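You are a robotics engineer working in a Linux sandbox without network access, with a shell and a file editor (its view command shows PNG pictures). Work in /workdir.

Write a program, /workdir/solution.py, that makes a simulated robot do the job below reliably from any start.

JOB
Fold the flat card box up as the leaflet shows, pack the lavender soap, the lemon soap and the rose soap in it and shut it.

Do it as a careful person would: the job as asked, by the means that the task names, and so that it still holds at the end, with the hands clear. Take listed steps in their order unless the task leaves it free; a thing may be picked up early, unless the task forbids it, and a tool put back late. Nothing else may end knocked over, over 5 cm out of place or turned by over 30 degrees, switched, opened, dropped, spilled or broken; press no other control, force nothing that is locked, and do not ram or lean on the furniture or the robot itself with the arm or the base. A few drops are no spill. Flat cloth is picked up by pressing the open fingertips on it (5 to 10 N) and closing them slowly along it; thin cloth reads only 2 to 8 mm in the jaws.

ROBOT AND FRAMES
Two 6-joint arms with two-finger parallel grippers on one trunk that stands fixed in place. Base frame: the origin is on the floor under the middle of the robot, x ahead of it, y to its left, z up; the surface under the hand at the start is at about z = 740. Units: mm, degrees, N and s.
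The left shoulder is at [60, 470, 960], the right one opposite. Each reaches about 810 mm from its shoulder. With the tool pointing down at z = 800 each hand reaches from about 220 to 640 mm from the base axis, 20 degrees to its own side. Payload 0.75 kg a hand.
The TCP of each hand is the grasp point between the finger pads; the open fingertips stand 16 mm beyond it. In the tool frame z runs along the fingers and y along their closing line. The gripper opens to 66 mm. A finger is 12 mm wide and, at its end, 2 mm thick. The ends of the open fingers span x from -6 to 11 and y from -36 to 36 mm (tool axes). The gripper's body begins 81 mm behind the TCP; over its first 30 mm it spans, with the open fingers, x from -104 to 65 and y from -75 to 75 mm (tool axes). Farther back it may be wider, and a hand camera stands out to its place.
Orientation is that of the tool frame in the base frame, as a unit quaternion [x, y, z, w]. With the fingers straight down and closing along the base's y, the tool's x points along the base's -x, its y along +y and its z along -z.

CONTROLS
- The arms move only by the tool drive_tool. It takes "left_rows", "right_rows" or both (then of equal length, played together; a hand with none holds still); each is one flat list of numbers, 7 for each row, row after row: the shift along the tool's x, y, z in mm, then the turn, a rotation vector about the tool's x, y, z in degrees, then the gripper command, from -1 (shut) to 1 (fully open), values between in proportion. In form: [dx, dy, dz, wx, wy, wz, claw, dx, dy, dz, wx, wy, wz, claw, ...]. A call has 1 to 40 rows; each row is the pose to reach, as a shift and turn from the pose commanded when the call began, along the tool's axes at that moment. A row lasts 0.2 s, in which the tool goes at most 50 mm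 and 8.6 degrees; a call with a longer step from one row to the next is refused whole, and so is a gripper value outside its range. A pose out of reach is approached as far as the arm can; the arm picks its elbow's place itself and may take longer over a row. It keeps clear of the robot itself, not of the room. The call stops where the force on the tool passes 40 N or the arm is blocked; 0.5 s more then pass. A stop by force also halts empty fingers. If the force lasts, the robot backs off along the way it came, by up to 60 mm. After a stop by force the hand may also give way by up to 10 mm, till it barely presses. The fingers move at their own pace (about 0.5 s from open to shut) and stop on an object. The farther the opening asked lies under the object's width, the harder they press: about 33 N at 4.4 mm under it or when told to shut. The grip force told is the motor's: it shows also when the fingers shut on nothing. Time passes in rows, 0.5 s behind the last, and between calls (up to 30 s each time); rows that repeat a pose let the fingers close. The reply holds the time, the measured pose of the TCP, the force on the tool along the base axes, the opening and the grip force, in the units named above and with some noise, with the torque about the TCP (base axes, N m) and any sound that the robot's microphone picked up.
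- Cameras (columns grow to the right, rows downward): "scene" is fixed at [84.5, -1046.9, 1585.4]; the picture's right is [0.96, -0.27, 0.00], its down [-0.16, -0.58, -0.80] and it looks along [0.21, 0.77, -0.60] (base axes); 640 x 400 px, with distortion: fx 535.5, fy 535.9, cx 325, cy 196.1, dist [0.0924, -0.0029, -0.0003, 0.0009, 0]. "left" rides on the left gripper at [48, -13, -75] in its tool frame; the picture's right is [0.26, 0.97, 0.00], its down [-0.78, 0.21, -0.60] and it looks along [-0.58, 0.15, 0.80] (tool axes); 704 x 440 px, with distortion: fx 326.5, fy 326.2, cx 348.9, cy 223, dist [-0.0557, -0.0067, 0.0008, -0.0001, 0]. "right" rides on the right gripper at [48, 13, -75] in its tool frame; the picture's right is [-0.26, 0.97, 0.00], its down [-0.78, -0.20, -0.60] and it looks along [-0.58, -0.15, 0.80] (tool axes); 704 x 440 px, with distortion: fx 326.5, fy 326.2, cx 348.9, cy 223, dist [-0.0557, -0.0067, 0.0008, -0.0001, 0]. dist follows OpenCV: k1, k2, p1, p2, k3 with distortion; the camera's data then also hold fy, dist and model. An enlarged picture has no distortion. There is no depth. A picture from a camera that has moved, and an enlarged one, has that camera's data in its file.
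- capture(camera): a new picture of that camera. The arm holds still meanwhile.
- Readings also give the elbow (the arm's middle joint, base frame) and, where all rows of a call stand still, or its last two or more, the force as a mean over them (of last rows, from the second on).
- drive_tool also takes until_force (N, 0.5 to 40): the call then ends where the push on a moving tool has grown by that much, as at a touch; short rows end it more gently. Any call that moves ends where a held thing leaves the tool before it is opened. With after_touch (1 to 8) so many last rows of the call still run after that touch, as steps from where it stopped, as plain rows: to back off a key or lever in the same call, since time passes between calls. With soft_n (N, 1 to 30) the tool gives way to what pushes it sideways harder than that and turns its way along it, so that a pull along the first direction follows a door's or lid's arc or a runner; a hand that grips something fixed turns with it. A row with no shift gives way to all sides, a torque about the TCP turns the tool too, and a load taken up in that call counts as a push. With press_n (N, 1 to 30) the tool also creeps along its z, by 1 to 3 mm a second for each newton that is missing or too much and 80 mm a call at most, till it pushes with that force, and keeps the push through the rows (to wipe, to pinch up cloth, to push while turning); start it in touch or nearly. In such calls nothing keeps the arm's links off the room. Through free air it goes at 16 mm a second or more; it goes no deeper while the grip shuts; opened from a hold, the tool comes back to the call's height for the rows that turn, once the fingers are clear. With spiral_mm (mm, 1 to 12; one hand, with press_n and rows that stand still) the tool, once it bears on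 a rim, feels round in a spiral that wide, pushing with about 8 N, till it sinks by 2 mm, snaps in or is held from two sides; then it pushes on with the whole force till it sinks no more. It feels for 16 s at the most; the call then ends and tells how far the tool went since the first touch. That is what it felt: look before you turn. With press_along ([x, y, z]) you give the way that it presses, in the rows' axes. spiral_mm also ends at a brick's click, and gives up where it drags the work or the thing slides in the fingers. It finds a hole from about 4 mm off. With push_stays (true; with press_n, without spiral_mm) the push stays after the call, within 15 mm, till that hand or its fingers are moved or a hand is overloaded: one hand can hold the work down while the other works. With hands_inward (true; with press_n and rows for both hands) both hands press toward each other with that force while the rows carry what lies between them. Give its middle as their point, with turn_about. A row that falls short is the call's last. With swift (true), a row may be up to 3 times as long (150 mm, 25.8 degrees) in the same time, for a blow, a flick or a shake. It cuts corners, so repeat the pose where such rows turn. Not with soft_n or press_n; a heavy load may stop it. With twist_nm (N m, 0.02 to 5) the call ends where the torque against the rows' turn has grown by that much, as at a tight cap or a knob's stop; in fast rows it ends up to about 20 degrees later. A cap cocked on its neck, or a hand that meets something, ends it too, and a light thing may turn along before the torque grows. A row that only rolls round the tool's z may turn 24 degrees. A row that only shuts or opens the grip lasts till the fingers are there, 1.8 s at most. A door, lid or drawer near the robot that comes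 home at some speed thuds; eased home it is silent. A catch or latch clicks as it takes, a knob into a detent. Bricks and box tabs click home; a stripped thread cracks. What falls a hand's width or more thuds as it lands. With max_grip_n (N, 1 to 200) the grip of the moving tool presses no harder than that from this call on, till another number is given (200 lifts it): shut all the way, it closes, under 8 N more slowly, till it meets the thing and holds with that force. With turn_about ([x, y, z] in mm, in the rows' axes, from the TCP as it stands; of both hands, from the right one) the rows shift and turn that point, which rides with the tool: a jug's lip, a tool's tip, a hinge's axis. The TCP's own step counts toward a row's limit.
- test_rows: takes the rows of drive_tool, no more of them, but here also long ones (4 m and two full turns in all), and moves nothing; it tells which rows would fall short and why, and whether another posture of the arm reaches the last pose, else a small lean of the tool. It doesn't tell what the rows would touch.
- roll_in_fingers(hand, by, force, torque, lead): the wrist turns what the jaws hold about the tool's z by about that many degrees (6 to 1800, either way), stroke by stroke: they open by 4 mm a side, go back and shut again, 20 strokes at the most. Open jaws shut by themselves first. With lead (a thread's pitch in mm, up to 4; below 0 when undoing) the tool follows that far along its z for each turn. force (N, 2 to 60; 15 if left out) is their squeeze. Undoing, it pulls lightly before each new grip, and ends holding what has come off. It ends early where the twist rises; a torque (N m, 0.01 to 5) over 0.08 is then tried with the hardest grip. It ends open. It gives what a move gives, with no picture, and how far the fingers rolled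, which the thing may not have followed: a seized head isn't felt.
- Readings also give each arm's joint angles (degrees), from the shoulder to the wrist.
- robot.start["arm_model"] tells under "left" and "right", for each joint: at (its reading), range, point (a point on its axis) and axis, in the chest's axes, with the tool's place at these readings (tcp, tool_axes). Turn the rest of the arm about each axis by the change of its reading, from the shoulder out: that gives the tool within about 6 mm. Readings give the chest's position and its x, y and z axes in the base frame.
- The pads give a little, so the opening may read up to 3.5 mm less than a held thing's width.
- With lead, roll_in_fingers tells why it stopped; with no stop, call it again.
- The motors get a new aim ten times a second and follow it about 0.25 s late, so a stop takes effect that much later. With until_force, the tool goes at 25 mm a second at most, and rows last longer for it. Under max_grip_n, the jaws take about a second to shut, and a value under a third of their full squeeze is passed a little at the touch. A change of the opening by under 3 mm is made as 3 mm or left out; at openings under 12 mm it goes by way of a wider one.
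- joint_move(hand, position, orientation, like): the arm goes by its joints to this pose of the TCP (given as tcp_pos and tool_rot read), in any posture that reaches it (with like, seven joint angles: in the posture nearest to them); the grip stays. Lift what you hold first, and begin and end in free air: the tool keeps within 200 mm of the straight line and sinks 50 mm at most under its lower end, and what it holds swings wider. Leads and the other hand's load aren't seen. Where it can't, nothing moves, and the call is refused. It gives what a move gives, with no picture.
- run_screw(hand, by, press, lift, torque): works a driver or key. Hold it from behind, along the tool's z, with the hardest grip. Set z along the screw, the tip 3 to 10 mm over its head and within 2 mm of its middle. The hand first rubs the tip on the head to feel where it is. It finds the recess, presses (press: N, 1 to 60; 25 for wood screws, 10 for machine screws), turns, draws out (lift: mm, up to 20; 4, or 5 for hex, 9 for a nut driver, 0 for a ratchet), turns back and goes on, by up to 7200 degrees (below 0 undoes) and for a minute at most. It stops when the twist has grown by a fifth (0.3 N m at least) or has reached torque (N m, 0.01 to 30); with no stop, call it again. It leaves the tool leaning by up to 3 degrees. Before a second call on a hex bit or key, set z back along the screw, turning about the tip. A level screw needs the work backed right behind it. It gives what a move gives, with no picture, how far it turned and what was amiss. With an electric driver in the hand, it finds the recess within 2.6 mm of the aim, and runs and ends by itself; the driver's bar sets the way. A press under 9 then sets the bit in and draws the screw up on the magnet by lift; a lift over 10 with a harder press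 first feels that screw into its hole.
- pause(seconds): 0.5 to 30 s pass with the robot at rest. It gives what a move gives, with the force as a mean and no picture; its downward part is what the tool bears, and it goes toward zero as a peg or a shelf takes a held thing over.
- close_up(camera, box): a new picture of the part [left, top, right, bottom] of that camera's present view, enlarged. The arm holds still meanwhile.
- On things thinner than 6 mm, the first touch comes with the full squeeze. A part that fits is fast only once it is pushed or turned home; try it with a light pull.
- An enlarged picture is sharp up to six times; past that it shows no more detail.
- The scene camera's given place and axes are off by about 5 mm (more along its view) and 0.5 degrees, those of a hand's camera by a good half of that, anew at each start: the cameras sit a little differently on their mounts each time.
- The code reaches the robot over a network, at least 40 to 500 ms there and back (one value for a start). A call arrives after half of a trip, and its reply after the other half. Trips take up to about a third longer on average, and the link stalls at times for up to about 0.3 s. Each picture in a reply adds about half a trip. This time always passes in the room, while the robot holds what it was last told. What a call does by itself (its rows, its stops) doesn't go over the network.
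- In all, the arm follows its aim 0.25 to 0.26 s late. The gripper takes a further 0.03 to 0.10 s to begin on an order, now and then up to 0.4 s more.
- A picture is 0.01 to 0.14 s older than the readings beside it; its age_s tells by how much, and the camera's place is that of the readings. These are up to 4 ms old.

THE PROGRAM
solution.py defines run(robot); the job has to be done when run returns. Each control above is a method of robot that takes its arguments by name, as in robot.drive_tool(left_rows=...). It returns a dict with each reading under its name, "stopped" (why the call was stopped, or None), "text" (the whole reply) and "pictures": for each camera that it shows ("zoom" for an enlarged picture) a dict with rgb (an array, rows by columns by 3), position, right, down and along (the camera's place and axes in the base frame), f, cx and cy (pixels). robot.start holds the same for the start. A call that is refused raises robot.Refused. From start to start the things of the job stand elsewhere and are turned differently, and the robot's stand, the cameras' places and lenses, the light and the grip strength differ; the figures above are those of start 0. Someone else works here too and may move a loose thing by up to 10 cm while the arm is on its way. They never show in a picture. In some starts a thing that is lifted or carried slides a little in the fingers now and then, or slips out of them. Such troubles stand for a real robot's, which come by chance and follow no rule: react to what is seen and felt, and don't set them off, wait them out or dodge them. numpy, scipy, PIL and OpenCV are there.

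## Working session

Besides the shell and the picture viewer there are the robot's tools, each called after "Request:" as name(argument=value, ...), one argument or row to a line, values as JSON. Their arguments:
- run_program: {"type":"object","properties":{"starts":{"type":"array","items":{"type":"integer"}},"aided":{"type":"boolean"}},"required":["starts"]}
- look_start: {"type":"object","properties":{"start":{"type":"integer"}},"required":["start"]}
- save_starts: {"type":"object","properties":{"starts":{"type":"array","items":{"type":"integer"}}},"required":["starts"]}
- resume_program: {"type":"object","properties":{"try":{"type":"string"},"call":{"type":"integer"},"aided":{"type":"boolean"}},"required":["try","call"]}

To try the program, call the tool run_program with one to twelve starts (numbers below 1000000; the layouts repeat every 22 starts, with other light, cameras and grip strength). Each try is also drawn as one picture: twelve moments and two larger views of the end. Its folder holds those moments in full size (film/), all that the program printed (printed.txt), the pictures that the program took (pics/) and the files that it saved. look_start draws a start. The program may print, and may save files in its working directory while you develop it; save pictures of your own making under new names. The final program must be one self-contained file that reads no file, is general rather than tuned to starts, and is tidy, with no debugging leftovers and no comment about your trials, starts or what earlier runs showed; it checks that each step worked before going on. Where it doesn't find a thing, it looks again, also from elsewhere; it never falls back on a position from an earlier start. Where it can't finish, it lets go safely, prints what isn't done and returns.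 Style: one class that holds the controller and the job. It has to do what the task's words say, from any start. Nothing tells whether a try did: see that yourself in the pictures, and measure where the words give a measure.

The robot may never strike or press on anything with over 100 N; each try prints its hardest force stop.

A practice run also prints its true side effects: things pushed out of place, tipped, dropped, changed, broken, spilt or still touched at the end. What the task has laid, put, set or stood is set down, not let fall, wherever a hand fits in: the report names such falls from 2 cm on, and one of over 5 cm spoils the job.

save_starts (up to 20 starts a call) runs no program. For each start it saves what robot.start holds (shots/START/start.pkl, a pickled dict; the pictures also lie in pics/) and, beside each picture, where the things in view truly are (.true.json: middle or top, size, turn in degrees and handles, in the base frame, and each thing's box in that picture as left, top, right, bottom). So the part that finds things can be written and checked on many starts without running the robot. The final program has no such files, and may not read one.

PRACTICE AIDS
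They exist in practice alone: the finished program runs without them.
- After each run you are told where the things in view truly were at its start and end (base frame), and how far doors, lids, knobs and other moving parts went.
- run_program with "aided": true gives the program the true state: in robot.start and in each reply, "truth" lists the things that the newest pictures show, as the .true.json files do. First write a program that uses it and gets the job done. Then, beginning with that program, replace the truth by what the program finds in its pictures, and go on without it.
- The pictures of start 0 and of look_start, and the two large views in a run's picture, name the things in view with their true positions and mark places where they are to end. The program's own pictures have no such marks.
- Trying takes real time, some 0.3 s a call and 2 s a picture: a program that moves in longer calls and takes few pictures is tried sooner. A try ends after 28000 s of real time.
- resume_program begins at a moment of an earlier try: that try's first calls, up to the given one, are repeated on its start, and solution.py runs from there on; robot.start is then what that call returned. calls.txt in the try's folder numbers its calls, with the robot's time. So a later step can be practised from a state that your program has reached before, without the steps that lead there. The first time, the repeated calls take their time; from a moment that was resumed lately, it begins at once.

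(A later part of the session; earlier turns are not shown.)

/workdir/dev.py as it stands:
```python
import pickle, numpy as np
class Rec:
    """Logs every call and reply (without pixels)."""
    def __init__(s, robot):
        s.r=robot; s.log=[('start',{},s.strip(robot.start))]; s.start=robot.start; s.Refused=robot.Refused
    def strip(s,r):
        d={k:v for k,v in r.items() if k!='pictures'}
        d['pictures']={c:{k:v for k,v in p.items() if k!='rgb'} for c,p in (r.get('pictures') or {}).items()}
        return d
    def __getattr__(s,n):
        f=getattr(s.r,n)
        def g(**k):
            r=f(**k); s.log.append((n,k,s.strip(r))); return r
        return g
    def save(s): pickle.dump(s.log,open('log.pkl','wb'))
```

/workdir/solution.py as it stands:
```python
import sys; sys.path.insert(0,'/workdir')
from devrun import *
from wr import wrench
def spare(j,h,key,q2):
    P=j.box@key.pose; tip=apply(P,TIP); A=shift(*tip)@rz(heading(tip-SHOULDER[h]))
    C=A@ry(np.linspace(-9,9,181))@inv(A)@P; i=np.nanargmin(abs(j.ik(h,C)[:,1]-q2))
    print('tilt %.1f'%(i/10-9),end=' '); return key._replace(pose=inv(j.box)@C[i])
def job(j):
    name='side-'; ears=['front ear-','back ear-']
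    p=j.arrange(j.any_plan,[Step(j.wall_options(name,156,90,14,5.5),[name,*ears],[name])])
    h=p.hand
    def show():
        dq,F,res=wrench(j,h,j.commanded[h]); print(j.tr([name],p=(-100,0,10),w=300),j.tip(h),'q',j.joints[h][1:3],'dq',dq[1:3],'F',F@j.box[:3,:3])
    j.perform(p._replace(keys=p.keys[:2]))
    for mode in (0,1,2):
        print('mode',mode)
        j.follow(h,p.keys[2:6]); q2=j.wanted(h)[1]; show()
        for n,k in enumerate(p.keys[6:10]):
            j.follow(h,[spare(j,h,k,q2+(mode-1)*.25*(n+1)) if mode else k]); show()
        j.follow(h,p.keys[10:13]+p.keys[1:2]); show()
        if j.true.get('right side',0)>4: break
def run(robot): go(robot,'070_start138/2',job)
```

```bash
cd /workdir && cat src/7_pack.py src/8_shut.py src/9_job.py
```

```text
    # ------------------------------------------------------------------ the soaps

    def soap_scores(self, view, name, poses):
        """How well a view shows a soap whose top lies in these poses: by its outline and its ends' hue."""
        light = np.log(view.rgb + 4)

        def colours(points):
            pixels = np.round(self.project(view.lens, view.pose, apply(poses, points))).astype(int)
            return light[pixels[..., 1].clip(0, len(light) - 1), pixels[..., 0].clip(0, light.shape[1] - 1)]

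        outline = np.array([(x, y, 0) for x in (-30, -15, 0, 15, 30) for y in (-23, 23)]
                           + [(x, y, 0) for x in (-37.5, 37.5) for y in (-15, 0, 15)])
        outward = np.trunc(outline / SOAP * 2)
        facing = apply(inv(poses), view.pose[:3, 3]) @ outward.T > abs(outline * outward).sum(1) + 15
        foot = outline - facing[..., None] * SOAP[2] * UP
        within = colours(foot + np.where(facing[..., None], 4 * UP - outward, -2.5 * outward))
        contrast = np.linalg.norm(within - colours(foot + 2.5 * outward), axis=-1)
        band = colours([(x, y, 0) for x in (-14, 0, 14) for y in (-18, -10, 10, 18)])
        white = np.sort(band, 1)[:, 6:].mean(1)
        hue, tolerance, darkest = HUES[name]
        score = np.tanh(contrast / .35).mean(1) * np.clip(2.2 - 4 * (white - np.sort(band, 1)[:, 2]).max(1), 0, 1)
        for side in (-1, 1):
            ends = colours([(side * x, y, 0) for x in (24, 29, 34) for y in (-17, 0, 17)]) - white[:, None]
            tints = ends[..., ::2] - ends[..., 1:2]
            fitting = (np.clip((tolerance - abs((heading(tints) - hue + 180) % 360 - 180)) / 8, 0, 1)
                       * np.clip(np.linalg.norm(tints, axis=-1) / .03, 0, 1) * (ends[..., 1] > darkest))
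            score *= np.minimum(fitting.mean(1) * 1.3, 1)
        return score

    def find_soaps(self, view, base=BOARD):
        """The poses of the tops of the soaps that a view shows, if they lie so high above the table."""
        red, green, blue = np.moveaxis(view.rgb / (np.median(view.rgb[view.table], 0) if view.table.any() else 128), -1, 0)
        pale = (green > .85) & (red > 1.02 * green) & (blue > 1.04 * green)
        points = MAP.reshape(-1, 3) * [1, 1, 0] + (self.box[2, 3] + base + SOAP[2]) * UP
        points = points[(self.sample(pale, self.project(view.lens, view.pose, points)) > .5)
                        & (self.lookup(self.tall, points) > 0) & (self.lookup(self.top, points) > -30)]
        rough = np.tile(rz(np.arange(0, 180, 10)), (len(points), 1, 1))
        rough[:, :3, 3] = np.repeat(points, 18, 0)
        nudges = [np.array([shift(x, y, 0) @ rz(turn) for x, y, turn in product(np.arange(-2, 3) * step, repeat=3)])
                  for step in (1.6, .8, .4)]
        found, soaps = [], {}
        for name in HUES if len(points) else ():
            poses = rough
            for kept, nudge in zip((12, 3, 1), nudges):
                poses = poses[self.soap_scores(view, name, poses).argsort()[-kept:]]
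                poses = (poses[:, None] @ nudge).reshape(-1, 4, 4)
            scores = self.soap_scores(view, name, poses)
            found.append((scores.max(), name, poses[scores.argmax()]))
        for score, name, pose in sorted(found, key=lambda soap: -soap[0]):
            if score > .55 and all(np.linalg.norm((pose - other)[:3, 3]) > 35 for other in soaps.values()):
                soaps[name] = pose
        return soaps

    def in_box(self, point):
        return (abs(apply(inv(self.box), point)[:2]) < 75).all()

    def soaps_in(self, view):
        """The soaps that a view shows, each at the height that its place calls for: in the box, on the table or board."""
        high, low, soaps = self.find_soaps(view), self.find_soaps(view, CARD / 2), {}
        for name, top in {**low, **high}.items():
            ring = apply(top, [(x, y, -SOAP[2]) for x, y in product((-30, 0, 30), (-33, 33))])
            bare = self.sample(view.table, self.project(view.lens, view.pose, ring)).mean() > .6
            if name in (likely := low if bare or self.in_box(top[:3, 3]) else high):
                soaps[name] = likely[name]
        return soaps

    def see_soap(self, view, name):
        """Notes where a hand's view shows a soap, and the others that are still to pack; tells whether it does."""
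        soaps = self.soaps_in(view)
        self.soaps.update({other: top for other, top in soaps.items()
                           if other == name or other not in self.packed and not self.in_box(top[:3, 3])})
        return name in soaps

    def seek_soap(self, name):
        """Looks for a soap where it was last seen, then where the scene camera shows it, then all round."""
        def places():
            if name in self.soaps:
                yield self.soaps.pop(name)[:3, 3]
            self.park(*HANDS)
            if name in (soaps := self.soaps_in(self.capture('scene'))):
                yield soaps[name][:3, 3]
            yield from apply(self.box, [(x, y, 30) for y in (0, 200, 360) for x in (0, 170, -170)])

        for place in places():
            if place[0] < PLATE_FRONT:
                continue
            inside = self.in_box(place)
            hand = self.looker if inside else self.nearest_hand(place)
            self.park(OTHER[hand])
            square = place + np.array([(x, y, 0) for x, y in product(range(-80, 81, 40), repeat=2)])
            view = self.view_from(hand, np.vstack([square, self.outer_rim()[::3]]) if inside else square,
                                  lambda eyes: 2 * unit(eyes - place)[:, 2], near=190, far=290)
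            if inside:
                self.locate(view)
            if self.see_soap(view, name):
                return
        raise Trouble(f'the {name} soap is not to be seen')

    @staticmethod
    def nearest_hand(point):
        return min(HANDS, key=lambda hand: np.linalg.norm(point - SHOULDER[hand]))

    def grip_margins(self, hand, poses, gap, box, name):
        """The margins that poses at a soap leave, and those straight above them."""
        q, _, margin = self.postures(hand, np.array([poses, shift(0, 0, LIFT) @ poses]), gap, np.zeros(3),
                                     self.panel_frames(box), 10)
        centres, radii = self.spheres(hand, np.nan_to_num(q), gap)
        for other in self.other_soaps(box, name):
            margin = np.minimum(margin, (self.off_soap(other, centres) - radii).min(-1) + 2)
        return margin.min(0)

    def other_soaps(self, box, name):
        return [pose for other, pose in self.soaps.items() if other != name] + [box @ p for p in self.packed.values()]

    def soap_room(self, top, box, name):
        """How far a soap in this pose would keep from the others."""
        outline = apply(top, [(x, y, -10) for x, y in product(np.linspace(-37, 37, 7), (-23, 0, 23))])
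        return min([self.off_soap(other, outline).min() for other in self.other_soaps(box, name)], default=99)

    def soap_plan(self, box, name):
        """The steepest grip with which a hand can take a soap to a free slot of the box; its keys are the two poses."""
        top, best = self.soaps[name], (-np.inf, Plan())
        slots = [slot for slot in box @ SLOTS if self.soap_room(slot, box, name) > 15][:max(2 - len(self.packed), 1)]
        for hand in HANDS:
            taking = np.minimum(self.grip_margins(hand, top @ GRIPS, OPEN, box, name),
                                self.postures(hand, top @ GRIPS @ BACKED, OPEN, np.zeros(3), self.panel_frames(box))[2])
            for slot, turn in product(slots if taking.max() > 0 else (), (0, 180)):
                margin = np.minimum(taking, self.grip_margins(hand, slot @ rz(turn) @ GRIPS, SOAP[1] - 4, box, name))
                merit = np.where(margin > 0, 10 * np.minimum(margin, 6) - GRIP_EFFORTS, -np.inf)
                i = merit.argmax()
                if merit[i] > best[0]:
                    best = merit[i], Plan(margin[i], hand, (GRIPS[i], rz(turn) @ GRIPS[i]), inv(box) @ slot)
        return best[1]

    def draw_soap(self, name):
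        """Draws a soap with a fingertip to where it can be gripped from above; tells whether there was such a way."""
        top = self.soaps[name]
        middle = top[:3, 3]
        for sense, far, hand in product((1, -1, 0), range(30, 260, 15), HANDS):
            outward = heading(middle - SHOULDER[hand])
            way = sense * top[:3, 1] if sense else -rz(outward)[:3, 0]
            steps = [shift(*way * far * t) for t in np.linspace(0, 1, 7)]
            if (self.grip_margins(hand, steps[-1] @ top @ STEEP, OPEN, self.box, name).max() > 12
                    and np.linalg.norm((middle + way * far - SHOULDER[hand])[:2]) < 570
                    and min(self.soap_room(step @ top, self.box, name) for step in steps) > 8):
                poses = np.array([tip_at(middle, pointing(outward + sway, tilt, roll)) for tilt, sway, roll in
                                  product(range(0, 61, 6), (0, 20, -20, 40, -40, 120, -120), (90, -90))])
                margin = np.min([self.grip_margins(hand, step @ poses, 0, self.box, name) for step in steps], axis=0)
                if margin.max() > 3:
                    self.park(OTHER[hand])
                    moved = self.drag(hand, inv(self.box) @ poses[margin.clip(max=10).argmax()], way * far, 4.)
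                    self.soaps[name] = shift(*moved) @ top
                    return True
        return False

    def set_down(self, hand, pose):
        """Carries the held soap to a pose, lowers it till it bears, and lets go of it."""
        gap, above = self.gap[hand], shift(0, 0, LIFT) @ pose
        self.travel(hand, Way(above, gap))
        if self.reply[hand + '_opening'] < SOAP[1] - 6:
            self.load = None
            raise Trouble('the soap has slipped out')
        self.move({hand: [Way(shift(0, 0, 8) @ pose, gap)]})
        self.move({hand: [Way(pose, gap), Way(pose, gap, -4 * UP), Way(pose, gap)]}, speed=15)
        if self.tool(hand)[2, 3] > pose[2, 3] + 14:
            self.move({hand: [Way(above, gap)]})
            raise Trouble('something lies where the soap is to go')
        self.load = None
        self.move({hand: [Way(pose, SOAP[1] + 8)] * 2 + [Way(above, SOAP[1] + 8)]})

    def fetch_soap(self, name):
        """Takes a soap to a slot of the box, unless a last look shows that it has been moved."""
        plan, top, gap = self.arrange(self.soap_plan, name), self.soaps[name], SOAP[1] - 10
        hand = plan.hand
        self.park(OTHER[hand])
        if self.looker != hand:
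            self.look(hand)
        self.travel(hand, Way(top @ plan.keys[0] @ BACKED, OPEN))
        if not self.see_soap(self.capture(hand), name):
            return
        seen = min((self.soaps[name] @ rz(turn) for turn in (0, 180)), key=lambda pose: abs(pose - top).sum())
        if np.linalg.norm(to_vector(inv(top) @ seen)) > 10:
            return
        take, put = seen @ plan.keys[0], self.box @ plan.hold @ plan.keys[1]
        self.move({hand: [Way(take @ shift(0, 0, -30), OPEN), Way(take, OPEN)]})
        self.move({hand: [Way(take, gap)] * 4}, max_grip_n=200)
        if abs(self.reply[hand + '_opening'] - SOAP[1]) > 5:
            self.move({hand: [Way(take, OPEN), Way(shift(0, 0, LIFT) @ take, OPEN)]})
            raise Trouble(f'the {name} soap is not between the fingers')
        del self.soaps[name]
        self.load = hand, take
        self.move({hand: [Way(shift(0, 0, LIFT) @ take, gap)]})
        self.set_down(hand, put)
        self.soaps[name] = self.box @ plan.hold

    def pack(self, name):
        """Works a soap toward the box till it is seen lying in it."""
        self.let_go()
        for _ in range(6):
            self.seek_soap(name)
            top = self.soaps[name]
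            corners = apply(inv(self.box) @ top, [(x, y, 0) for x, y in product(*zip(-SOAP[:2] / 2, SOAP[:2] / 2))])
            if (abs(corners[:, :2]) < 102).all():
                self.packed[name] = inv(self.box) @ self.soaps.pop(name)
                return
            steep = max(self.grip_margins(hand, top @ STEEP, OPEN, self.box, name).max() for hand in HANDS)
            if steep >= 8 or self.soap_plan(self.box, name).margin > 3 or not self.draw_soap(name):
                self.fetch_soap(name)
        raise Trouble(f'the {name} soap does not get into the box')

    # ------------------------------------------------------------------ shutting the lid

    def tuck_path(self, hand, box):
        """The best path, with its margin, on which a fingertip pushes the hanging flap in behind the front wall."""
        paths = np.array([[tip_at([along, y, z], HINGE['front wall'] @ rx(sway) @ pointing(180, lean, flip))
                           for y, z in ((135, 105), (104, 80), (77, 77), (80, 59), (112, 68), (135, 105))]
                          for lean, sway, along, flip in product((45, 52, 36), (0, 20, -20, 35, -35), (0, 30, -30), (90, -90))])
        panels = self.panel_frames(box, **{'back wall': 90, 'lid': 77, 'flap': 108})
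        margins = self.postures(hand, box @ paths, 0, np.zeros(3), panels, 10)[2].min(1).clip(max=6)
        return margins.max(), paths[margins.argmax()]

    def lid_plan(self, box, step):
        plan = self.best_plan(box, step)
        return plan._replace(margin=min(plan.margin, 2 * self.tuck_path(OTHER[plan.hand], box)[0])) if plan.hand else plan

    def swing_lid(self):
        """Swings the lid over with one hand, tucks the flap in with the other, and presses the lid home."""
        plan = self.arrange(self.lid_plan, Step(self.lid_options(), LID, LID[:2]))
        hand, other, lowering = plan.hand, OTHER[plan.hand], plan.keys[-7]
        self.perform(plan._replace(keys=plan.keys[:-7]))
        path, forward = self.box @ self.tuck_path(other, self.box)[1], self.box[:3, 1]
        self.travel(other, Way(path[0], 0))
        self.move({other: [Way(path[1], 0)]})
        self.move({other: [Way(path[2], 0, -2 * forward)]}, speed=20)
        self.move({other: [Way(path[3], 0, -2 * forward)],
                   hand: [Way(self.box @ lowering.pose, 0, self.box[:3, :3] @ lowering.force + forward)]}, speed=15)
        self.move({other: [Way(pose, 0) for pose in path[4:]]})
        self.follow(hand, plan.keys[-6:])
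        self.park(other)
        return hand

    # ------------------------------------------------------------------ the job

    def fold(self, *steps):
        """Makes one of these folds, whichever suits the box's place; returns the hand that made it."""
        plan = self.arrange(self.any_plan, steps)
        self.perform(plan)
        return plan.hand

    def expect(self, least, *hinges):
        slope = sum(self.angles[name] for name in hinges)
        if slope < least:
            raise Trouble(f'the {hinges[-1]} has come to only {slope:.0f} degrees')

    def raise_side(self, name):
        """Bends a side far over, so that it springs back to upright; the floor turns its ears outward."""
        ears = [ear for ear in EARS if PANELS[ear].parent == name]
        if self.angles[name] < 86:
            push = 14 + 2 * min(self.again, 2)
            hand = self.fold(Step(self.wall_options(name, 156, 90, push, 5.5), [name, *ears], [name]))
            self.angles.update(dict.fromkeys(ears, -36.))
            self.look(hand, name)
        self.angles.update(dict.fromkeys(ears, -36. * (self.angles[name] > 75)))
        self.expect(84, name)

    def turn_in_ear(self):
        self.fold(*(Step(self.twist_options(name, {name: 153}, {name: 90}, (33, 7.3), (90, 78, 102), FLAT_SPOTS, (0, 18, 34)),
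                         [name, PANELS[name].parent], [name]) for name in EARS if name not in self.folded))
        self.folded.add(self.doubtful[-1])

    def raise_front(self):
        hand = self.fold(Step(self.wall_options('front wall', 112, 57, 10 + 1.5 * min(self.again, 2), 3.5), FRONT, FRONT[:1]))
        self.angles.update({'front wall': 42., 'wall top': 2., 'inner wall': 0.})
        self.look(hand, 'front wall')
        self.expect(34, 'front wall')
        self.clicks = 0

    def roll_front(self):
        if self.angles['inner wall'] < 80:
            self.fold(Step(self.roll_options(), FRONT + EARS[:2], FRONT))

    def seat_tabs(self):
        for along in (0, 45, -45):
            self.fold(Step(self.seat_options(along), FRONT + EARS[:2], ()))
            if self.clicks >= 2:
                return
        raise Trouble('the tabs of the inner wall have not clicked home')

    def raise_back(self):
        hand = self.fold(Step(self.wall_options('back wall', 103, 52, 8, 1.3, 8), LID, LID[:1]))
        self.angles.update({'back wall': 36., 'lid': 5., 'flap': 1.})
        self.look(hand, 'back wall')
        self.expect(24, 'back wall')

    def fold_wing(self):
        hand = self.fold(*(Step(self.twist_options(name, {name: 160}, {name: 90}, (27, 58), (48, 55, 62)),
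                                [name, 'flap', 'lid'], ['back wall', name]) for name in WINGS if name not in self.folded))
        self.look(hand, 'back wall')
        self.folded.add(self.doubtful[-1])

    def fold_flap(self):
        """Folds the flap only so far that it stays springy: its friction is what keeps the lid shut."""
        wall = self.angles['back wall']
        options = self.twist_options('flap', {'flap': 134, 'back wall': wall - 12, 'lid': 0},
                                     {'flap': 76, 'back wall': wall - 6, 'lid': 4}, (22, 0), (0, 20, -20, 35, -35))
        self.look(self.fold(Step(options, LID, ['back wall', 'flap'])), 'back wall')

    def pack_soaps(self):
        """Packs the soaps in their order; one that gives trouble waits till the others are out of its way."""
        for name in [name for name in self.order if name not in self.packed]:
            self.order.append(self.order.pop(self.order.index(name)))
            self.pack(name)

    def shut(self):
        self.look(self.swing_lid(), 'lid')
        self.expect(175, 'back wall', 'lid')

    def back_off(self, hand):
        """Takes a free hand that is close to something a little way back or up, whichever the arm can do."""
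        pose, gap = self.tool(hand), max(self.gap[hand], 30)
        here = self.ik(hand, pose)
        if min(self.clearance(hand, here, gap, self.panel_frames()), self.apart(hand, here, gap)) < 20:
            ways = np.array([pose @ shift(0, 0, -45), shift(0, 0, 45) @ pose,
                             shift(*45 * unit(unit(SHOULDER[hand] - pose[:3, 3]) + UP)) @ pose])
            q, _, margin = self.postures(hand, ways, gap, np.zeros(3), tips=0)
            margin = np.fmin(margin, self.apart(hand, q, gap)).clip(max=5)
            self.move({hand: [Way(pose, gap), Way(ways[margin.argmax()], gap)]})

    def withdraw(self):
        """Takes the hands off the work, the one that holds the card last, puts a held soap back, and parks them."""
        waiting = sorted(HANDS, key=lambda hand: hand in self.holding)
        for hand in 2 * waiting:
            with suppress(Trouble):
                if hand in waiting:
                    (self.let_go if hand in self.holding else self.back_off)(hand)
                    waiting.remove(hand)
        if self.load:
            self.set_down(*self.load)
        self.park(*HANDS)

    def attempt(self, step, tries=6):
        """Does a step, and after trouble begins it anew from a fresh look; tells whether it worked."""
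        self.doubtful = ()
        for self.again in range(tries):
            try:
                if self.again:
                    self.withdraw()
                if self.again and self.room is not None:
                    crease = self.crease(self.doubtful[-1]) if self.doubtful else np.eye(4)
                    self.look(self.nearest_hand((self.box @ crease)[:3, 3]), *self.doubtful)
                step()
                return True
            except (Trouble, self.robot.Refused) as trouble:
                print(f'Trouble: {trouble}')
        return False

    def steps(self):
        return [('find the blank', self.get_bearings),
                *(('raise a side', partial(self.raise_side, name)) for name in SIDES),
                *[('turn in an ear', self.turn_in_ear)] * len(EARS),
                ('raise the front wall', self.raise_front),
                ('roll the inner wall over', self.roll_front),
                ('click its tabs home', self.seat_tabs),
                ('raise the back wall', self.raise_back),
                *[('fold a wing of the lid', self.fold_wing)] * len(WINGS),
                ('fold the flap', self.fold_flap),
                ('pack the soaps', self.pack_soaps),
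                ('shut the lid', self.shut)]

    def do_job(self):
        steps = self.steps()
        while steps and self.attempt(steps[0][1]):
            steps.pop(0)
        with suppress(Trouble, self.robot.Refused):
            self.withdraw()
        print('Not done: ' + '; '.join(step[0] for step in steps) if steps else 'The box is folded, packed and shut.')


def run(robot):
    BoxPacker(robot).do_job()
```

```bash
cd /workdir && cat devrun.py devj.py wr.py lg.sh
```

```text
"""Whole job with reports and a checkpoint after each step."""
import os
os.environ['OMP_NUM_THREADS']=os.environ['OPENBLAS_NUM_THREADS']='1'
from devj import *
cv2.setNumThreads(1)
SH={'side+':'s+','side-':'s-','front ear+':'fe+','front ear-':'fe-','back ear+':'be+','back ear-':'be-','front wall':'fw','wall top':'wt','inner wall':'iw','back wall':'bw','lid':'lid','wing+':'w+','wing-':'w-','flap':'flap'}
class Run(Dev):
    done=0; tries=3; until=99
    def report(s,tag=''):
        import sys
        so=sys.stdout; sys.stdout=open('/dev/null','w'); t=s.zoom((0,20,30),620); sys.stdout=so
        b=t.get('',{}); 
        if b: print(' T%s'%tag,b.get('centre'),round((b.get('yaw',0)+360)%360-180,1),'tilt',b.get('tilt'),' '.join('%s %.0f'%(SH[k],s.true[v]) for k,v in TRUE.items() if abs(s.true.get(v,0))>.9))
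        print(' M%s'%tag,s.pose(),' '.join('%s %.0f'%(SH[k],v) for k,v in s.angles.items() if abs(v)>.9),'t',s.reply['time_s'],'call',s.n())
        if s.done>=14: print('  soaps',{k.split()[0]:(v['centre'],v['yaw'],v.get('tilt')) for k,v in t.items() if k.endswith('soap')})
    def perform(s,p):
        print(' ',[SH[h] for h in p.hinges],'m %.0f'%p.margin,p.hand,'hold',apply(p.hold,TIP).round(),'tilt %.0f'%np.degrees(np.arccos(-p.hold[2,2])),'k',apply(p.keys[3].pose,TIP).round(),'q',s.ik(p.hand,s.box@p.keys[len(p.keys)//2].pose).round(),'call',s.n())
        try: return Dev.perform(s,p)
        finally: print()
    def note_fit(s,fits): print('   fit',[f[2] for f in fits],{SH[k]:round(v) for k,v in max(fits,key=lambda f:f[2])[1].items()},to_vector(inv(s.box)@max(fits,key=lambda f:f[2])[0])[[0,1,5]])
    def calibrate(s,a,t=()):
        e=Dev.calibrate(s,a,t); print('  cal',e); return e
    def withdraw(s):
        s.report('!'); Dev.withdraw(s)
    def see_soap(s,v,name):
        r=Dev.see_soap(s,v,name); print('   see',name,np.r_[s.soaps[name][:3,3],heading(s.soaps[name][:3,0])] if r else None); return r
    def set_down(s,h,p): print('   set down',h,apply(inv(s.box)@p,TIP),'tilt %.0f'%np.degrees(np.arccos(-p[2,2])),'gap',s.reply[h+'_opening']); Dev.set_down(s,h,p)
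    def do_job(s):
        t0=time.time()
        for name,step in s.steps()[s.done:s.until]:
            print('>>',s.done,name,'real %.0f cpu %.0f'%(time.time()-t0,time.process_time()),flush=True)
            if not s.attempt(step,s.tries): print('FAILED',name); break
            s.report(); 
            if s.done==0: s.savemap(); print('  soaps',{k:np.r_[v[:2,3],heading(v[:3,0])] for k,v in s.soaps.items()},s.offset)
            s.done+=1; so=s.check(str(s.done))
        else: print('DONE')
        with suppress(Trouble): s.withdraw()
def go(robot,ck=None,job=None,**k):
    robot=Rec(robot); t0=time.time()
    if ck: j=Run.restore(robot,ck)
    else: j=Run(robot); j.scene0={k:v for k,v in robot.start['pictures']['scene'].items() if k!='rgb'}
    j.__dict__.pop('tries',None); j.__dict__.pop('until',None); j.__dict__.update(k)
    try: (job or Run.do_job)(j)
    except Exception: print(traceback.format_exc()[-900:])
    finally: robot.save(); print('end t',j.reply['time_s'],'real',round(time.time()-t0))
from sol import *
import sol, pickle, time, traceback
from dev import Rec
np.set_printoptions(precision=1,suppress=True,linewidth=200)
def short(k): return ''.join(w[0] for w in k.split())
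TRUE={'side+':'left side','side-':'right side','front ear+':'left front ear','front ear-':'right front ear','back ear+':'left back ear','back ear-':'right back ear','front wall':'front wall','wall top':'wall top','inner wall':'inner wall','back wall':'back wall','lid':'lid','wing+':'left lid wing','wing-':'right lid wing','flap':'lid flap'}
class Dev(BoxPacker):
    calls=0
    def n(s): return s.calls+len(s.robot.log)-1
    def check(s,name):
        d={k:v for k,v in s.__dict__.items() if k not in('robot','reply')}; d['calls']=s.n(); pickle.dump(d,open(f'{name}.pkl','wb')); print('checkpoint',name,'call',s.n(),'t',s.reply['time_s'])
    @classmethod
    def restore(c,robot,f):
        s=c.__new__(c); s.__dict__.update(pickle.load(open('/workdir/runs/'+f+'.pkl','rb'))); s.robot=robot; s.reply=robot.start; [s.__dict__.setdefault(k,{}) for k in('soaps','packed')]; s.__dict__.setdefault('pinching',dict.fromkeys(HANDS,False)); s.__dict__.setdefault('unsure',set()); s.scene0=s.__dict__.get('scene0'); [s.__dict__.setdefault(k,v) for k,v in dict(looker='left',load=None,again=0).items()]; return s
    def show(s,r,tag=''):
        t={x['name'].replace('flat card box','').strip():x for x in r.get('truth',[])}; b=t.get('',{})
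        s.true={k:v['now'] for k,v in t.items() if 'now' in v}
        if t: print('  truth',tag,b.get('centre'),b.get('yaw'),b.get('tilt'),{short(k):round(v) for k,v in s.true.items() if abs(v)>.9})
        return t
    def zoom(s,p=(0,0,30),w=450,tag=''):
        cam=s.scene0; C=s.camera_pose(cam); P=apply(s.box,p); u=s.project(s.lens(cam),C,P); r=w/2/apply(inv(C),P)[2]*cam['f']; u=np.clip(u,[r,r*.62],[640-r,400-r*.62])
        return s.show(s.robot.close_up(camera='scene',box=[int(u[0]-r),int(u[1]-r*.62),int(u[0]+r),int(u[1]+r*.62)]),tag)
    def adopt(s):
        for k,v in TRUE.items():
            if v in s.true: s.angles[k]=s.true[v]
    def pose(s): return np.r_[s.box[:3,3],heading(s.box[:3,0])]
    def tip(s,h,tip=TIP): return apply(inv(s.box)@s.tool(h),tip)
    def read(s,r):
        BoxPacker.read(s,r)
        odd=[k for k in r if not k.startswith(('left_','right_','chest','time','text','pictures','stopped','truth','arm_model')) and 'allow a turn' not in k and 'stops so far' not in k]
        if r['stopped'] or odd: print('  !',r['time_s'],r['stopped'],{k:r[k] for k in odd})
    def savemap(s):
        im=np.zeros(MAP.shape[:2]+(3,),np.uint8); im[s.room>0]=(90,160,90); im[s.tall<0]=255; im[s.footprint(s.box)]=(130,180,220); cv2.imwrite('map.png',cv2.resize(im[::-1,::-1],None,fx=2,fy=2,interpolation=0))
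def session(robot,f,ck=None):
    robot=Rec(robot); t0=time.time()
    if ck: j=Dev.restore(robot,ck)
    else: j=Dev(robot); j.scene0={k:v for k,v in robot.start['pictures']['scene'].items() if k!='rgb'}
    try: f(j)
    except Exception: print(traceback.format_exc()[-700:])
    finally: robot.save(); print('end t',j.reply['time_s'],'real',round(time.time()-t0))
def note(s,hand,key,extra):
    d=apply(inv(s.box)@s.tool(hand),TIP)-apply(key.pose,TIP)
    print('   ',{k[:7]:round(v) for k,v in key.angles.items()},'err',d,'extra %.1f'%extra,'F',np.array(s.reply[hand+'_contact_force'])@s.box[:3,:3],'hold',apply(inv(s.box)@s.tool(OTHER[hand]),TIP))
    if getattr(s,'watch',None) and key.angles and int(list(key.angles.values())[0]) in s.watch[2]: s.zoom(*s.watch[:2])
Dev.note=note
def upright(j,h,x,y):
    p=apply(j.box,[x,y,CARD]); return inv(j.box)@tip_at(p,pointing(heading(p-SHOULDER[h]),0,0))
def descr(j,p):
    print('plan',round(p.margin,1),p.hand,'hold',apply(p.hold,TIP),'tilt %.0f'%np.degrees(np.arccos(-p.hold[2,2])),'q',j.ik(p.hand,j.box@p.keys[len(p.keys)//2].pose),j.ik(OTHER[p.hand],j.box@p.hold))
def why(j,box,keys,moving):
    poses,gaps,forces=(np.array(c) for c in list(zip(*keys))[:3]); still={n:f for n,f in j.panel_frames(box).items() if n not in moving}
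    for h in HANDS:
        q=j.ik(h,box@poses); c=q+j.yielding(h,q,forces@box[:3,:3].T); I=lambda a:np.nan_to_num(a,nan=-99).round().astype(int)
        print(h,'ease',I(j.ease(q)),'\n  robot',I(np.minimum(j.off_robot(h,q),j.off_robot(h,c))),'\n  env',I(j.clearance(h,q,gaps,None,6)),'\n  panels',I(j.clearance(h,q,gaps,still,6)),q[4])
def near_zoom(s,hand,P,w=90):
    lens,size=s.optics[hand]; u=s.project(lens,s.tool(hand)@s.mount[hand],P); u=np.clip(u,[w,w*.62],[size[0]-w,size[1]-w*.62])
    return s.show(s.robot.close_up(camera=hand,box=[int(u[0]-w),int(u[1]-w*.62),int(u[0]+w),int(u[1]+w*.62)]))
Dev.near_zoom=near_zoom
def ang(s,name):
    r=s.robot.close_up(camera='scene',box=s.zbox(apply(s.panel_frames()[name],[20,0,0]),260))
    t={x['name'].replace('flat card box','').strip():x for x in r.get('truth',[])}; return t.get(TRUE[name],{}).get('now'),t.get('',{}).get('tilt')
def zbox(s,P,w):
    cam=s.scene0; C=s.camera_pose(cam); u=s.project(s.lens(cam),C,P); r=w/2/apply(inv(C),P)[2]*cam['f']; u=np.clip(u,[r,r*.62],[640-r,400-r*.62]); return [int(u[0]-r),int(u[1]-r*.62),int(u[0]+r),int(u[1]+r*.62)]
Dev.ang=ang; Dev.zbox=zbox
def truth(s,tag='',p=(0,0,30),w=520):
    t=s.zoom(p,w,tag); print('   model',s.pose(),{short(k)+k[-1]:round(v) for k,v in s.angles.items() if abs(v)>.9},'t',s.reply['time_s']); return t
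Dev.truth=truth

def brief(s,hand,key,extra):
    if key.track is None: return
    d=apply(inv(s.box)@s.tool(hand),TIP)-apply(key.pose,TIP)
    print(' %d:%.0f/%.0f/%.0f'%(list(key.angles.values())[-1],-d@key.track,extra,np.linalg.norm(s.reply[hand+'_contact_force'])),end='')
Dev.brief=brief; Dev.full=note; Dev.note=brief
_carry,_slide=Dev.carry,Dev.slide
def carry(s,h,g,goal): print('carry',h,goal[:2,3],heading(goal[:3,0])); _carry(s,h,g,goal)
def slide(s,h,g,goal): print('slide',h,goal[:2,3]); _slide(s,h,g,goal); print(' slid to',s.pose())
Dev.carry,Dev.slide=carry,slide
_drag=Dev.drag
def drag(s,h,hold,w,f): r=_drag(s,h,hold,w,f); print('drag',h,w,'->',r,'tilt %.0f'%np.degrees(np.arccos(-hold[2,2]))); return r
Dev.drag=drag
def soaps(s,p=(60,150,30),w=700):
    import sys
    so=sys.stdout; sys.stdout=open('/dev/null','w'); t=s.zoom(p,w); sys.stdout=so
    print('   true',{k.split()[0]:(v['centre'],v['yaw'],v.get('tilt')) for k,v in t.items() if 'soap' in k},'\n   seen',{k:np.r_[v[:3,3],heading(v[:3,0])] for k,v in {**s.soaps,**{k:s.box@v for k,v in s.packed.items()}}.items()},'t',s.reply['time_s'])
Dev.soaps_truth=soaps
def quiet_truth(s,p=(0,60,40),w=400):
    import sys
    so=sys.stdout; sys.stdout=open('/dev/null','w'); s.zoom(p,w); sys.stdout=so; return s.true
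def tr(s,names,**k):
    t=quiet_truth(s,**k); return [t.get(TRUE[n]) for n in names]
Dev.tr=tr
def verbose(names,p=(0,60,40),w=400):
    def nt(s,hand,key,extra):
        d=apply(inv(s.box)@s.tool(hand),TIP)-apply(key.pose,TIP)
        print('   ',[round(v) for k,v in key.angles.items()],'err',d,'ex %.1f'%extra,'F %.0f'%np.linalg.norm(s.reply[hand+'_contact_force']),'gap',s.reply[hand+'_opening'],s.tr(names,p=p,w=w))
    Dev.note=nt
"""wr.py run ck a b : wrench from commanded-minus-measured joints (commanded pose integrated from the rows)"""
from ds import *
import sys
np.set_printoptions(precision=1,suppress=True,linewidth=200)
def trace(run,ck):
    log=pickle.load(open(f'/workdir/runs/{run}/log.pkl','rb')); j=Run.__new__(Run); j.__dict__.update(pickle.load(open(f'/workdir/runs/{run}/{ck}.pkl','rb')))
    cmd=dict(j.commanded)
    for i in range(j.calls+1,len(log)):
        n,k,r=log[i]
        if 'left_tcp_pos' not in r: continue
        BoxPacker.read(j,r)
        for h in HANDS:
            if n=='drive_tool' and h+'_rows' in k: cmd[h]=cmd[h]@to_pose(np.array(k[h+'_rows'][-7:-1]))
            if r['stopped']: cmd[h]=j.fk(h,j.joints[h]+.7*j.sag(j.joints[h]))
            if n=='joint_move' and k['hand']==h: cmd[h]=shift(*k['position']); cmd[h][:3,:3]=Rotation.from_quat(k['orientation']).as_matrix()
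        yield i,j,r,cmd,k
def wrench(j,h,cmd):
    q=j.joints[h]; dq=j.ik(h,cmd)-q-j.sag(q)
    A=np.array([j.yielding(h,q,f) for f in np.eye(3)]).T
    w=1/JOINT_FRICTION; F=np.linalg.lstsq(A*w[:,None],dq*w,rcond=None)[0]
    return dq,F,dq-A@F
if __name__=='__main__':
    run,ck,a,b,h=sys.argv[1],sys.argv[2],int(sys.argv[3]),int(sys.argv[4]),sys.argv[5]
    B=shift(*eval(sys.argv[6])[:2],0)@rz(eval(sys.argv[6])[2]) if len(sys.argv)>6 else None
    for i,j,r,cmd,k in trace(run,ck):
        if a<=i<=b:
            if B is not None: B[2,3]=j.box[2,3]; j.box=B
            dq,F,res=wrench(j,h,cmd[h]); T=inv(j.box)@j.tool(h)
            print(i,'tip',j.tip(h),'z',(T[:3,2]*57.3).round(),'dq',dq,'F',F@j.box[:3,:3],'res',res,'g',r[h+'_opening'])
#!/bin/bash
# lg.sh run [from-step [to-step]]
sed 's/np.int64(\([0-9]*\))/\1/g' /workdir/runs/$1/printed.txt | awk -v a="${2:-0}" -v b="${3:-99}" '/^>> /{s=$2} s>=a&&s<=b' | grep -v '^checkpoint\|^$' | cut -c1-${W:-170}
```

```bash
cd /workdir && sed -i 's/    j.perform(p._replace(keys=p.keys\[:2\]))/    Dev.perform(j,p._replace(keys=p.keys[:2]))/' solution.py && ./lg.sh 070_start138 2 3 && ./lg.sh 070_start149 2 3; ./lg.sh 070_start139 1 2; ./lg.sh 070_start142 1 2
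```

```text
>> 2 raise a side real 256 cpu 12
carry right [ 355. -220.] -33.361846525590906
   fit [252, 253, 248] {} [-2.9 -0.9  0. ]
  ['s-'] m 9 left hold [19. 64.  3.] tilt 21 k [-119.   80.    2.] q [ 68.  65.  39.  -4.  71. -54.] call 78
   fit [203, 203, 203] {} [1.7 1.7 0.1]
 14:6/2/30 34:21/8/18  ! 219.5 stopped in row 3 (left hand): the force on the tool passed its limit at 40 N (the readings are from after the stop); the commanded pose is 
Trouble: stopped in row 3 (left hand): the force on the tool passed its limit at 40 N (the readings are from after the stop); the commanded pose is now the measured one
 T! [355.0, -215.0, 741.0] -33.0 tilt 0 s+ 92 s- 1 fe+ -36 be+ -36
 M! [ 354.5 -218.7  744.6  -33.2] s+ 92 s- 34 fe+ -36 be+ -36 t 219.5 call 94
   fit [212, 212, 212, 212] {'s-': 0} [ 1.7  1.4 -0.6]
  ['s-'] m 10 left hold [19. 64.  3.] tilt 26 k [-119.   80.    2.] q [ 67.  64.  41.  -4.  70. 125.] call 102
   fit [170, 168, 168] {} [-0.3  0.9  0.2]
  ! 267.7 stopped in row 9 (left hand): the force on the tool passed its limit at 40 N (the readings are from after the stop); the commanded pose is now the measured one 
Trouble: stopped in row 9 (left hand): the force on the tool passed its limit at 40 N (the readings are from after the stop); the commanded pose is now the measured one
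 T! [358.0, -216.0, 741.0] -33.0 tilt 0 s+ 92 fe+ -36 be+ -36
 M! [ 357.  -217.6  744.6  -33.6] s+ 92 fe+ -36 be+ -36 t 267.7 call 115
   fit [232, 232, 228, 228] {'s-': -1} [ 5.4 -0.4 -0.6]
  ['s-'] m 10 left hold [38. 64.  3.] tilt 12 k [-119.   80.    2.] q [ 67.  66.  38.  -3.  72. 124.] call 123
   fit [162, 161, 162] {} [-1.8 -0.2  0.4]
  ! 320.0 stopped in row 10 (left hand): the force on the tool passed its limit at 40 N (the readings are from after the stop); the commanded pose is now the measured one
Trouble: stopped in row 10 (left hand): the force on the tool passed its limit at 40 N (the readings are from after the stop); the commanded pose is now the measured one
FAILED raise a side
 T! [360.0, -219.0, 741.0] -34.0 tilt 0 s+ 92 fe+ -36 be+ -36
 M! [ 359.7 -220.   744.6  -33.7] s+ 92 fe+ -36 be+ -36 t 320.0 call 136
end t 333.4 real 614
>> 2 raise a side real 275 cpu 12
carry right [ 355. -200.] -33.47781934501963
   fit [198, 197, 197] {} [-1.2  3.2 -0.1]
  ['s-'] m 10 left hold [19. 64.  3.] tilt 19 k [-119.   80.    2.] q [ 67.  59.  52.  -4.  64. -55.] call 78
   fit [166, 168, 167] {} [3.7 1.9 0.2]
 14:10/4/15 34:21/8/16 54:38/8/39 76:32/8/40  ! 215.9 stopped in row 3 (right hand): the force on the tool passed its limit at 40 N (the readings are from after the stop)
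Trouble: stopped in row 3 (right hand): the force on the tool passed its limit at 40 N (the readings are from after the stop); the commanded pose is now the measured one
 T! [376.0, -204.0, 741.0] -35.0 tilt 0 s+ 90 s- 1 fe+ -31 be+ -35
 M! [ 359.9 -197.1  739.3  -33.4] s+ 92 s- 76 fe+ -36 be+ -36 t 215.9 call 96
   fit [74, 75, 215, 58] {'s-': 0} [18.8 -1.7 -1.5]
  ['s-'] m 10 left hold [38. 64.  3.] tilt 31 k [-119.   80.    2.] q [ 66.  65.  40.  -3.  70. -58.] call 104
   fit [151, 151, 151] {} [ 3.4  2.5 -0.4]
 14:11/4/11 34:19/8/14  ! 267.2 stopped in row 3 (left hand): the force on the tool passed its limit at 40 N (the readings are from after the stop); the commanded pose is
Trouble: stopped in row 3 (left hand): the force on the tool passed its limit at 40 N (the readings are from after the stop); the commanded pose is now the measured one
 T! [378.0, -204.0, 741.0] -35.0 tilt 0 s+ 90 s- 1 fe+ -31 be+ -34
 M! [ 378.8 -208.7  739.3  -35.3] s+ 92 s- 34 fe+ -36 be+ -36 t 267.2 call 120
   fit [212, 212, 211, 211] {'s-': 1} [ 0.5 -1.8 -0.4]
  ['s-'] m 10 left hold [38. 64.  3.] tilt 13 k [-119.   80.    2.] q [ 65.  65.  40.  -3.  70. 120.] call 128
   fit [167, 167, 167] {} [ 2.8 -1.7  0. ]
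  ! 318.5 stopped in row 10 (left hand): the force on the tool passed its limit at 40 N (the readings are from after the stop); the commanded pose is now the measured one
Trouble: stopped in row 10 (left hand): the force on the tool passed its limit at 40 N (the readings are from after the stop); the commanded pose is now the measured one
FAILED raise a side
 T! [380.0, -206.0, 741.0] -35.0 tilt 0 s+ 90 s- 1 fe+ -31 be+ -34
 M! [ 379.5 -213.4  739.3  -35.7] s+ 92 fe+ -36 be+ -36 t 318.5 call 141
end t 333.0 real 622
>> 1 raise a side real 163 cpu 9
  ['s+'] m 10 right hold [-38.  -0.   3.] tilt 28 k [119.   0.   2.] q [ 29.  24. 122.  10.  36. -23.] call 45
   fit [139, 139, 139] {} [-0.2  2.7 -0.1]
 14:-3/-2/17 34:-2/-2/11 54:-3/-2/6 76:4/-0/7 102:2/0/7 129:1/1/7 156:7/8/28 156:2/8/22
   fit [116, 116, 117, 116] {'s+': 94} [ 0.6 -2.5  0.1]
 T [268.0, -198.0, 741.0] -45.0 tilt 0 s+ 92 fe+ -39 be+ -39
 M [ 261.2 -204.   742.9  -46.1] s+ 94 fe+ -36 be+ -36 t 149.7 call 70
>> 2 raise a side real 275 cpu 12
carry right [ 355. -220.] -34.08163420742815
   fit [217, 217, 217] {} [ 0.1  0.8 -0.2]
  ['s-'] m 10 left hold [19. 64.  3.] tilt 36 k [-119.   80.    2.] q [ 67.  64.  41.  -3.  70. 124.] call 78
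   fit [176, 175, 175] {} [ 3.1  1.8 -0.2]
 14:6/2/22 34:15/6/12 54:-14/2/21 76:-8/0/18 102:-4/-2/15 129:-0/-2/20 156:7/1/31 156:3/3/13
   fit [72, 72, 72, 72] {'s-': 92} [-0.1  5.   0.1]
 T [366.0, -211.0, 741.0] -33.0 tilt 0 s+ 92 s- 90 fe+ -38 fe- -31 be+ -39 be- -31
 M [ 361.9 -215.5  742.9  -34.4] s+ 94 s- 92 fe+ -36 fe- -36 be+ -36 be- -36 t 242.6 call 103
>> 1 raise a side real 165 cpu 10
  ['s+'] m 10 right hold [-38.   0.   3.] tilt 37 k [119.   0.   2.] q [ 29.  26. 120.  10.  37. -24.] call 45
   fit [126, 126, 126] {} [-0.8  0.1  0.1]
 14:-2/-2/18 34:-2/-2/12 54:-2/-2/7 76:3/-1/8 102:1/-0/7 129:1/-0/8 156:7/7/23 156:3/8/21
   fit [140, 140, 141, 141] {'s+': 95} [0.3 0.8 0. ]
 T [268.0, -197.0, 741.0] -45.0 tilt 0 s+ 93 fe+ -38 be+ -38
 M [ 265.1 -198.1  741.5  -44.2] s+ 95 fe+ -36 be+ -36 t 172.3 call 70
>> 2 raise a side real 281 cpu 13
carry right [ 355. -180.] -32.1915424624394
   fit [211, 211, 211] {} [-1.8  2.5 -0.1]
  ['s-'] m 10 left hold [19. 64.  3.] tilt 28 k [-119.   80.    2.] q [ 66.  54.  62.  -4.  59. 126.] call 78
   fit [194, 194, 194] {} [ 1.3  3.1 -0.1]
 14:7/3/18 34:-10/-0/14 54:-4/-1/16 76:-0/-2/8 102:-1/-2/8 129:-2/-2/19 156:6/1/36 156:2/2/25
   fit [119, 119, 119, 119] {'s-': 93} [ 0.2 -0.5  0.2]
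 T [360.0, -176.0, 741.0] -33.0 tilt 0 s+ 93 s- 92 fe+ -38 fe- -36 be+ -38 be- -37
 M [ 357.5 -175.6  741.5  -32.2] s+ 95 s- 93 fe+ -36 fe- -36 be+ -36 be- -36 t 263.9 call 103
```

Request:
resume_program(
  try="070_start138",
  call=70,
  aided=true,
)

```text
start 138: the program ran to its end; ended at 219 s after 30 calls; force stops 0; side effects: soap box is still touched; picture: runs/072_start138/film.png
truly, at the start (base frame, mm): flat card box middle [268.0, -198.0, 741.0], turned 135.0 degrees; lavender soap middle [416.0, 95.0, 761.0], turned -129.0 degrees; flat card box inside top [267.0, -199.0, 743.0], turned 135.0 degrees; lemon soap middle [475.0, 41.0, 761.0], turned -134.0 degrees; rose soap middle [534.0, -13.0, 761.0], turned -128.0 degrees; flat card box left side middle [350.0, -280.0, 741.0], turned to 0.0 degrees (shut 90.0, open 0.0); flat card box left front ear middle [437.0, -193.0, 741.0], turned to -0.0 degrees (shut 90.0, open 0.0); flat card box right front ear middle [273.0, -30.0, 741.0], turned to -0.0 degrees (shut 90.0, open 0.0); soap board middle [475.0, 41.0, 745.0], turned -132.0 degrees; flat card box left back ear middle [265.0, -365.0, 741.0], turned to 0.0 degrees (shut 90.0, open 0.0); flat card box inner wall middle [392.0, -74.0, 741.0], turned to 0.0 degrees (shut 90.0, open 0.0); flat card box wall top middle [373.0, -93.0, 741.0], turned to -0.0 degrees (shut 90.0, open 0.0); flat card box front wall middle [354.0, -113.0, 741.0], turned to -0.0 degrees (shut 90.0, open 0.0); flat card box back wall middle [183.0, -284.0, 741.0], turned to -0.0 degrees (shut 90.0, open 0.0); flat card box right side middle [187.0, -116.0, 741.0], turned to 0.0 degrees (shut 90.0, open 0.0); card box leaflet middle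 [631.0, -501.0, 873.0], turned -139.0 degrees
truly, at the end (base frame, mm): flat card box middle [355.0, -216.0, 741.0], turned 147.0 degrees; lavender soap middle [416.0, 95.0, 761.0], turned -129.0 degrees; flat card box inside top [354.0, -217.0, 743.0], turned 147.0 degrees; lemon soap middle [475.0, 41.0, 761.0], turned -134.0 degrees; rose soap middle [534.0, -13.0, 761.0], turned -128.0 degrees; flat card box right front ear middle [324.0, -51.0, 745.0], turned to 0.4 degrees (shut 90.0, open 0.0); flat card box front wall middle [420.0, -114.0, 742.0], turned to 0.3 degrees (shut 90.0, open 0.0); flat card box left side middle [431.0, -265.0, 766.0], turned to 91.8 degrees (shut 90.0, open 0.0); flat card box right side middle [258.0, -154.0, 745.0], turned to 7.2 degrees (shut 90.0, open 0.0); flat card box wall top middle [435.0, -91.0, 742.0], turned to -0.0 degrees (shut 90.0, open 0.0); flat card box left front ear middle [509.0, -176.0, 766.0], turned to -36.2 degrees (shut 90.0, open 0.0); flat card box inner wall middle [449.0, -68.0, 742.0], turned to -0.0 degrees (shut 90.0, open 0.0); flat card box back wall middle [290.0, -318.0, 741.0], turned to 0.0 degrees (shut 90.0, open 0.0); flat card box left back ear middle [383.0, -370.0, 766.0], turned to -36.3 degrees (shut 90.0, open 0.0); flat card box right back ear middle [193.0, -255.0, 745.0], turned to 0.1 degrees (shut 90.0, open 0.0); soap board middle [475.0, 41.0, 745.0], turned -132.0 degrees
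truly, parts that move: flat card box left side turns from 90 (shut) to 0 (open) degrees: 0 at the start, 0 to 91.9 on the way, 91.8 at the end; flat card box left front ear turns from 90 (shut) to 0 (open) degrees: -0 at the start, -36.3 to -0 on the way, -36.2 at the end; flat card box right front ear turns from 90 (shut) to 0 (open) degrees: -0 at the start, -0 to 0.4 on the way, 0.4 at the end; flat card box left back ear turns from 90 (shut) to 0 (open) degrees: 0 at the start, -36.3 to 0 on the way, -36.3 at the end; flat card box inner wall turns from 90 (shut) to 0 (open) degrees: 0 at the start, 0 to 0 on the way, -0 at the end; flat card box wall top turns from 90 (shut) to 0 (open) degrees: -0 at the start, -0 to -0 on the way, -0 at the end; flat card box front wall turns from 90 (shut) to 0 (open) degrees: -0 at the start, -0 to 0.4 on the way, 0.3 at the end; flat card box back wall turns from 90 (shut) to 0 (open) degrees: -0 at the start, -0 to 0.1 on the way, 0 at the end
carry right [ 355. -220.] -33.361846525590906
   fit [np.int64(236), np.int64(236), np.int64(236)] {} [-1.9 -0.9  0.2]
   fit [np.int64(197), np.int64(194), np.int64(197)] {} [1.3 1.8 0.2]
mode 0
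[0.1] [-119.1   80.5    0.6] q [64.7 40. ] dq [-0. -1.] F [14.7 -0.3 -2.4]
[3.1] [-119.    80.6    3.2] q [64.7 39.6] dq [-2.1 -0.8] F [14.4 -0.1  5. ]
[3.7] [-118.8   80.7    3.6] q [64.7 39.6] dq [-2.4 -1.3] F [10.6  2.6 10.6]
[9.4] [-118.6   80.7    8.3] q [64.3 39.4] dq [-2. -2.] F [ 8.7  4.2 13.3]
[21.4] [-116.5   80.8   17.5] q [64.2 37.9] dq [ 0.  -1.8] F [12.2  2.   1.5]
[7.2] [-130.3   81.3    5.3] q [60.8 47.1] dq [-0.8  0.4] F [-0.9 -0.1  3.1]
end t 218.9 real 154
```

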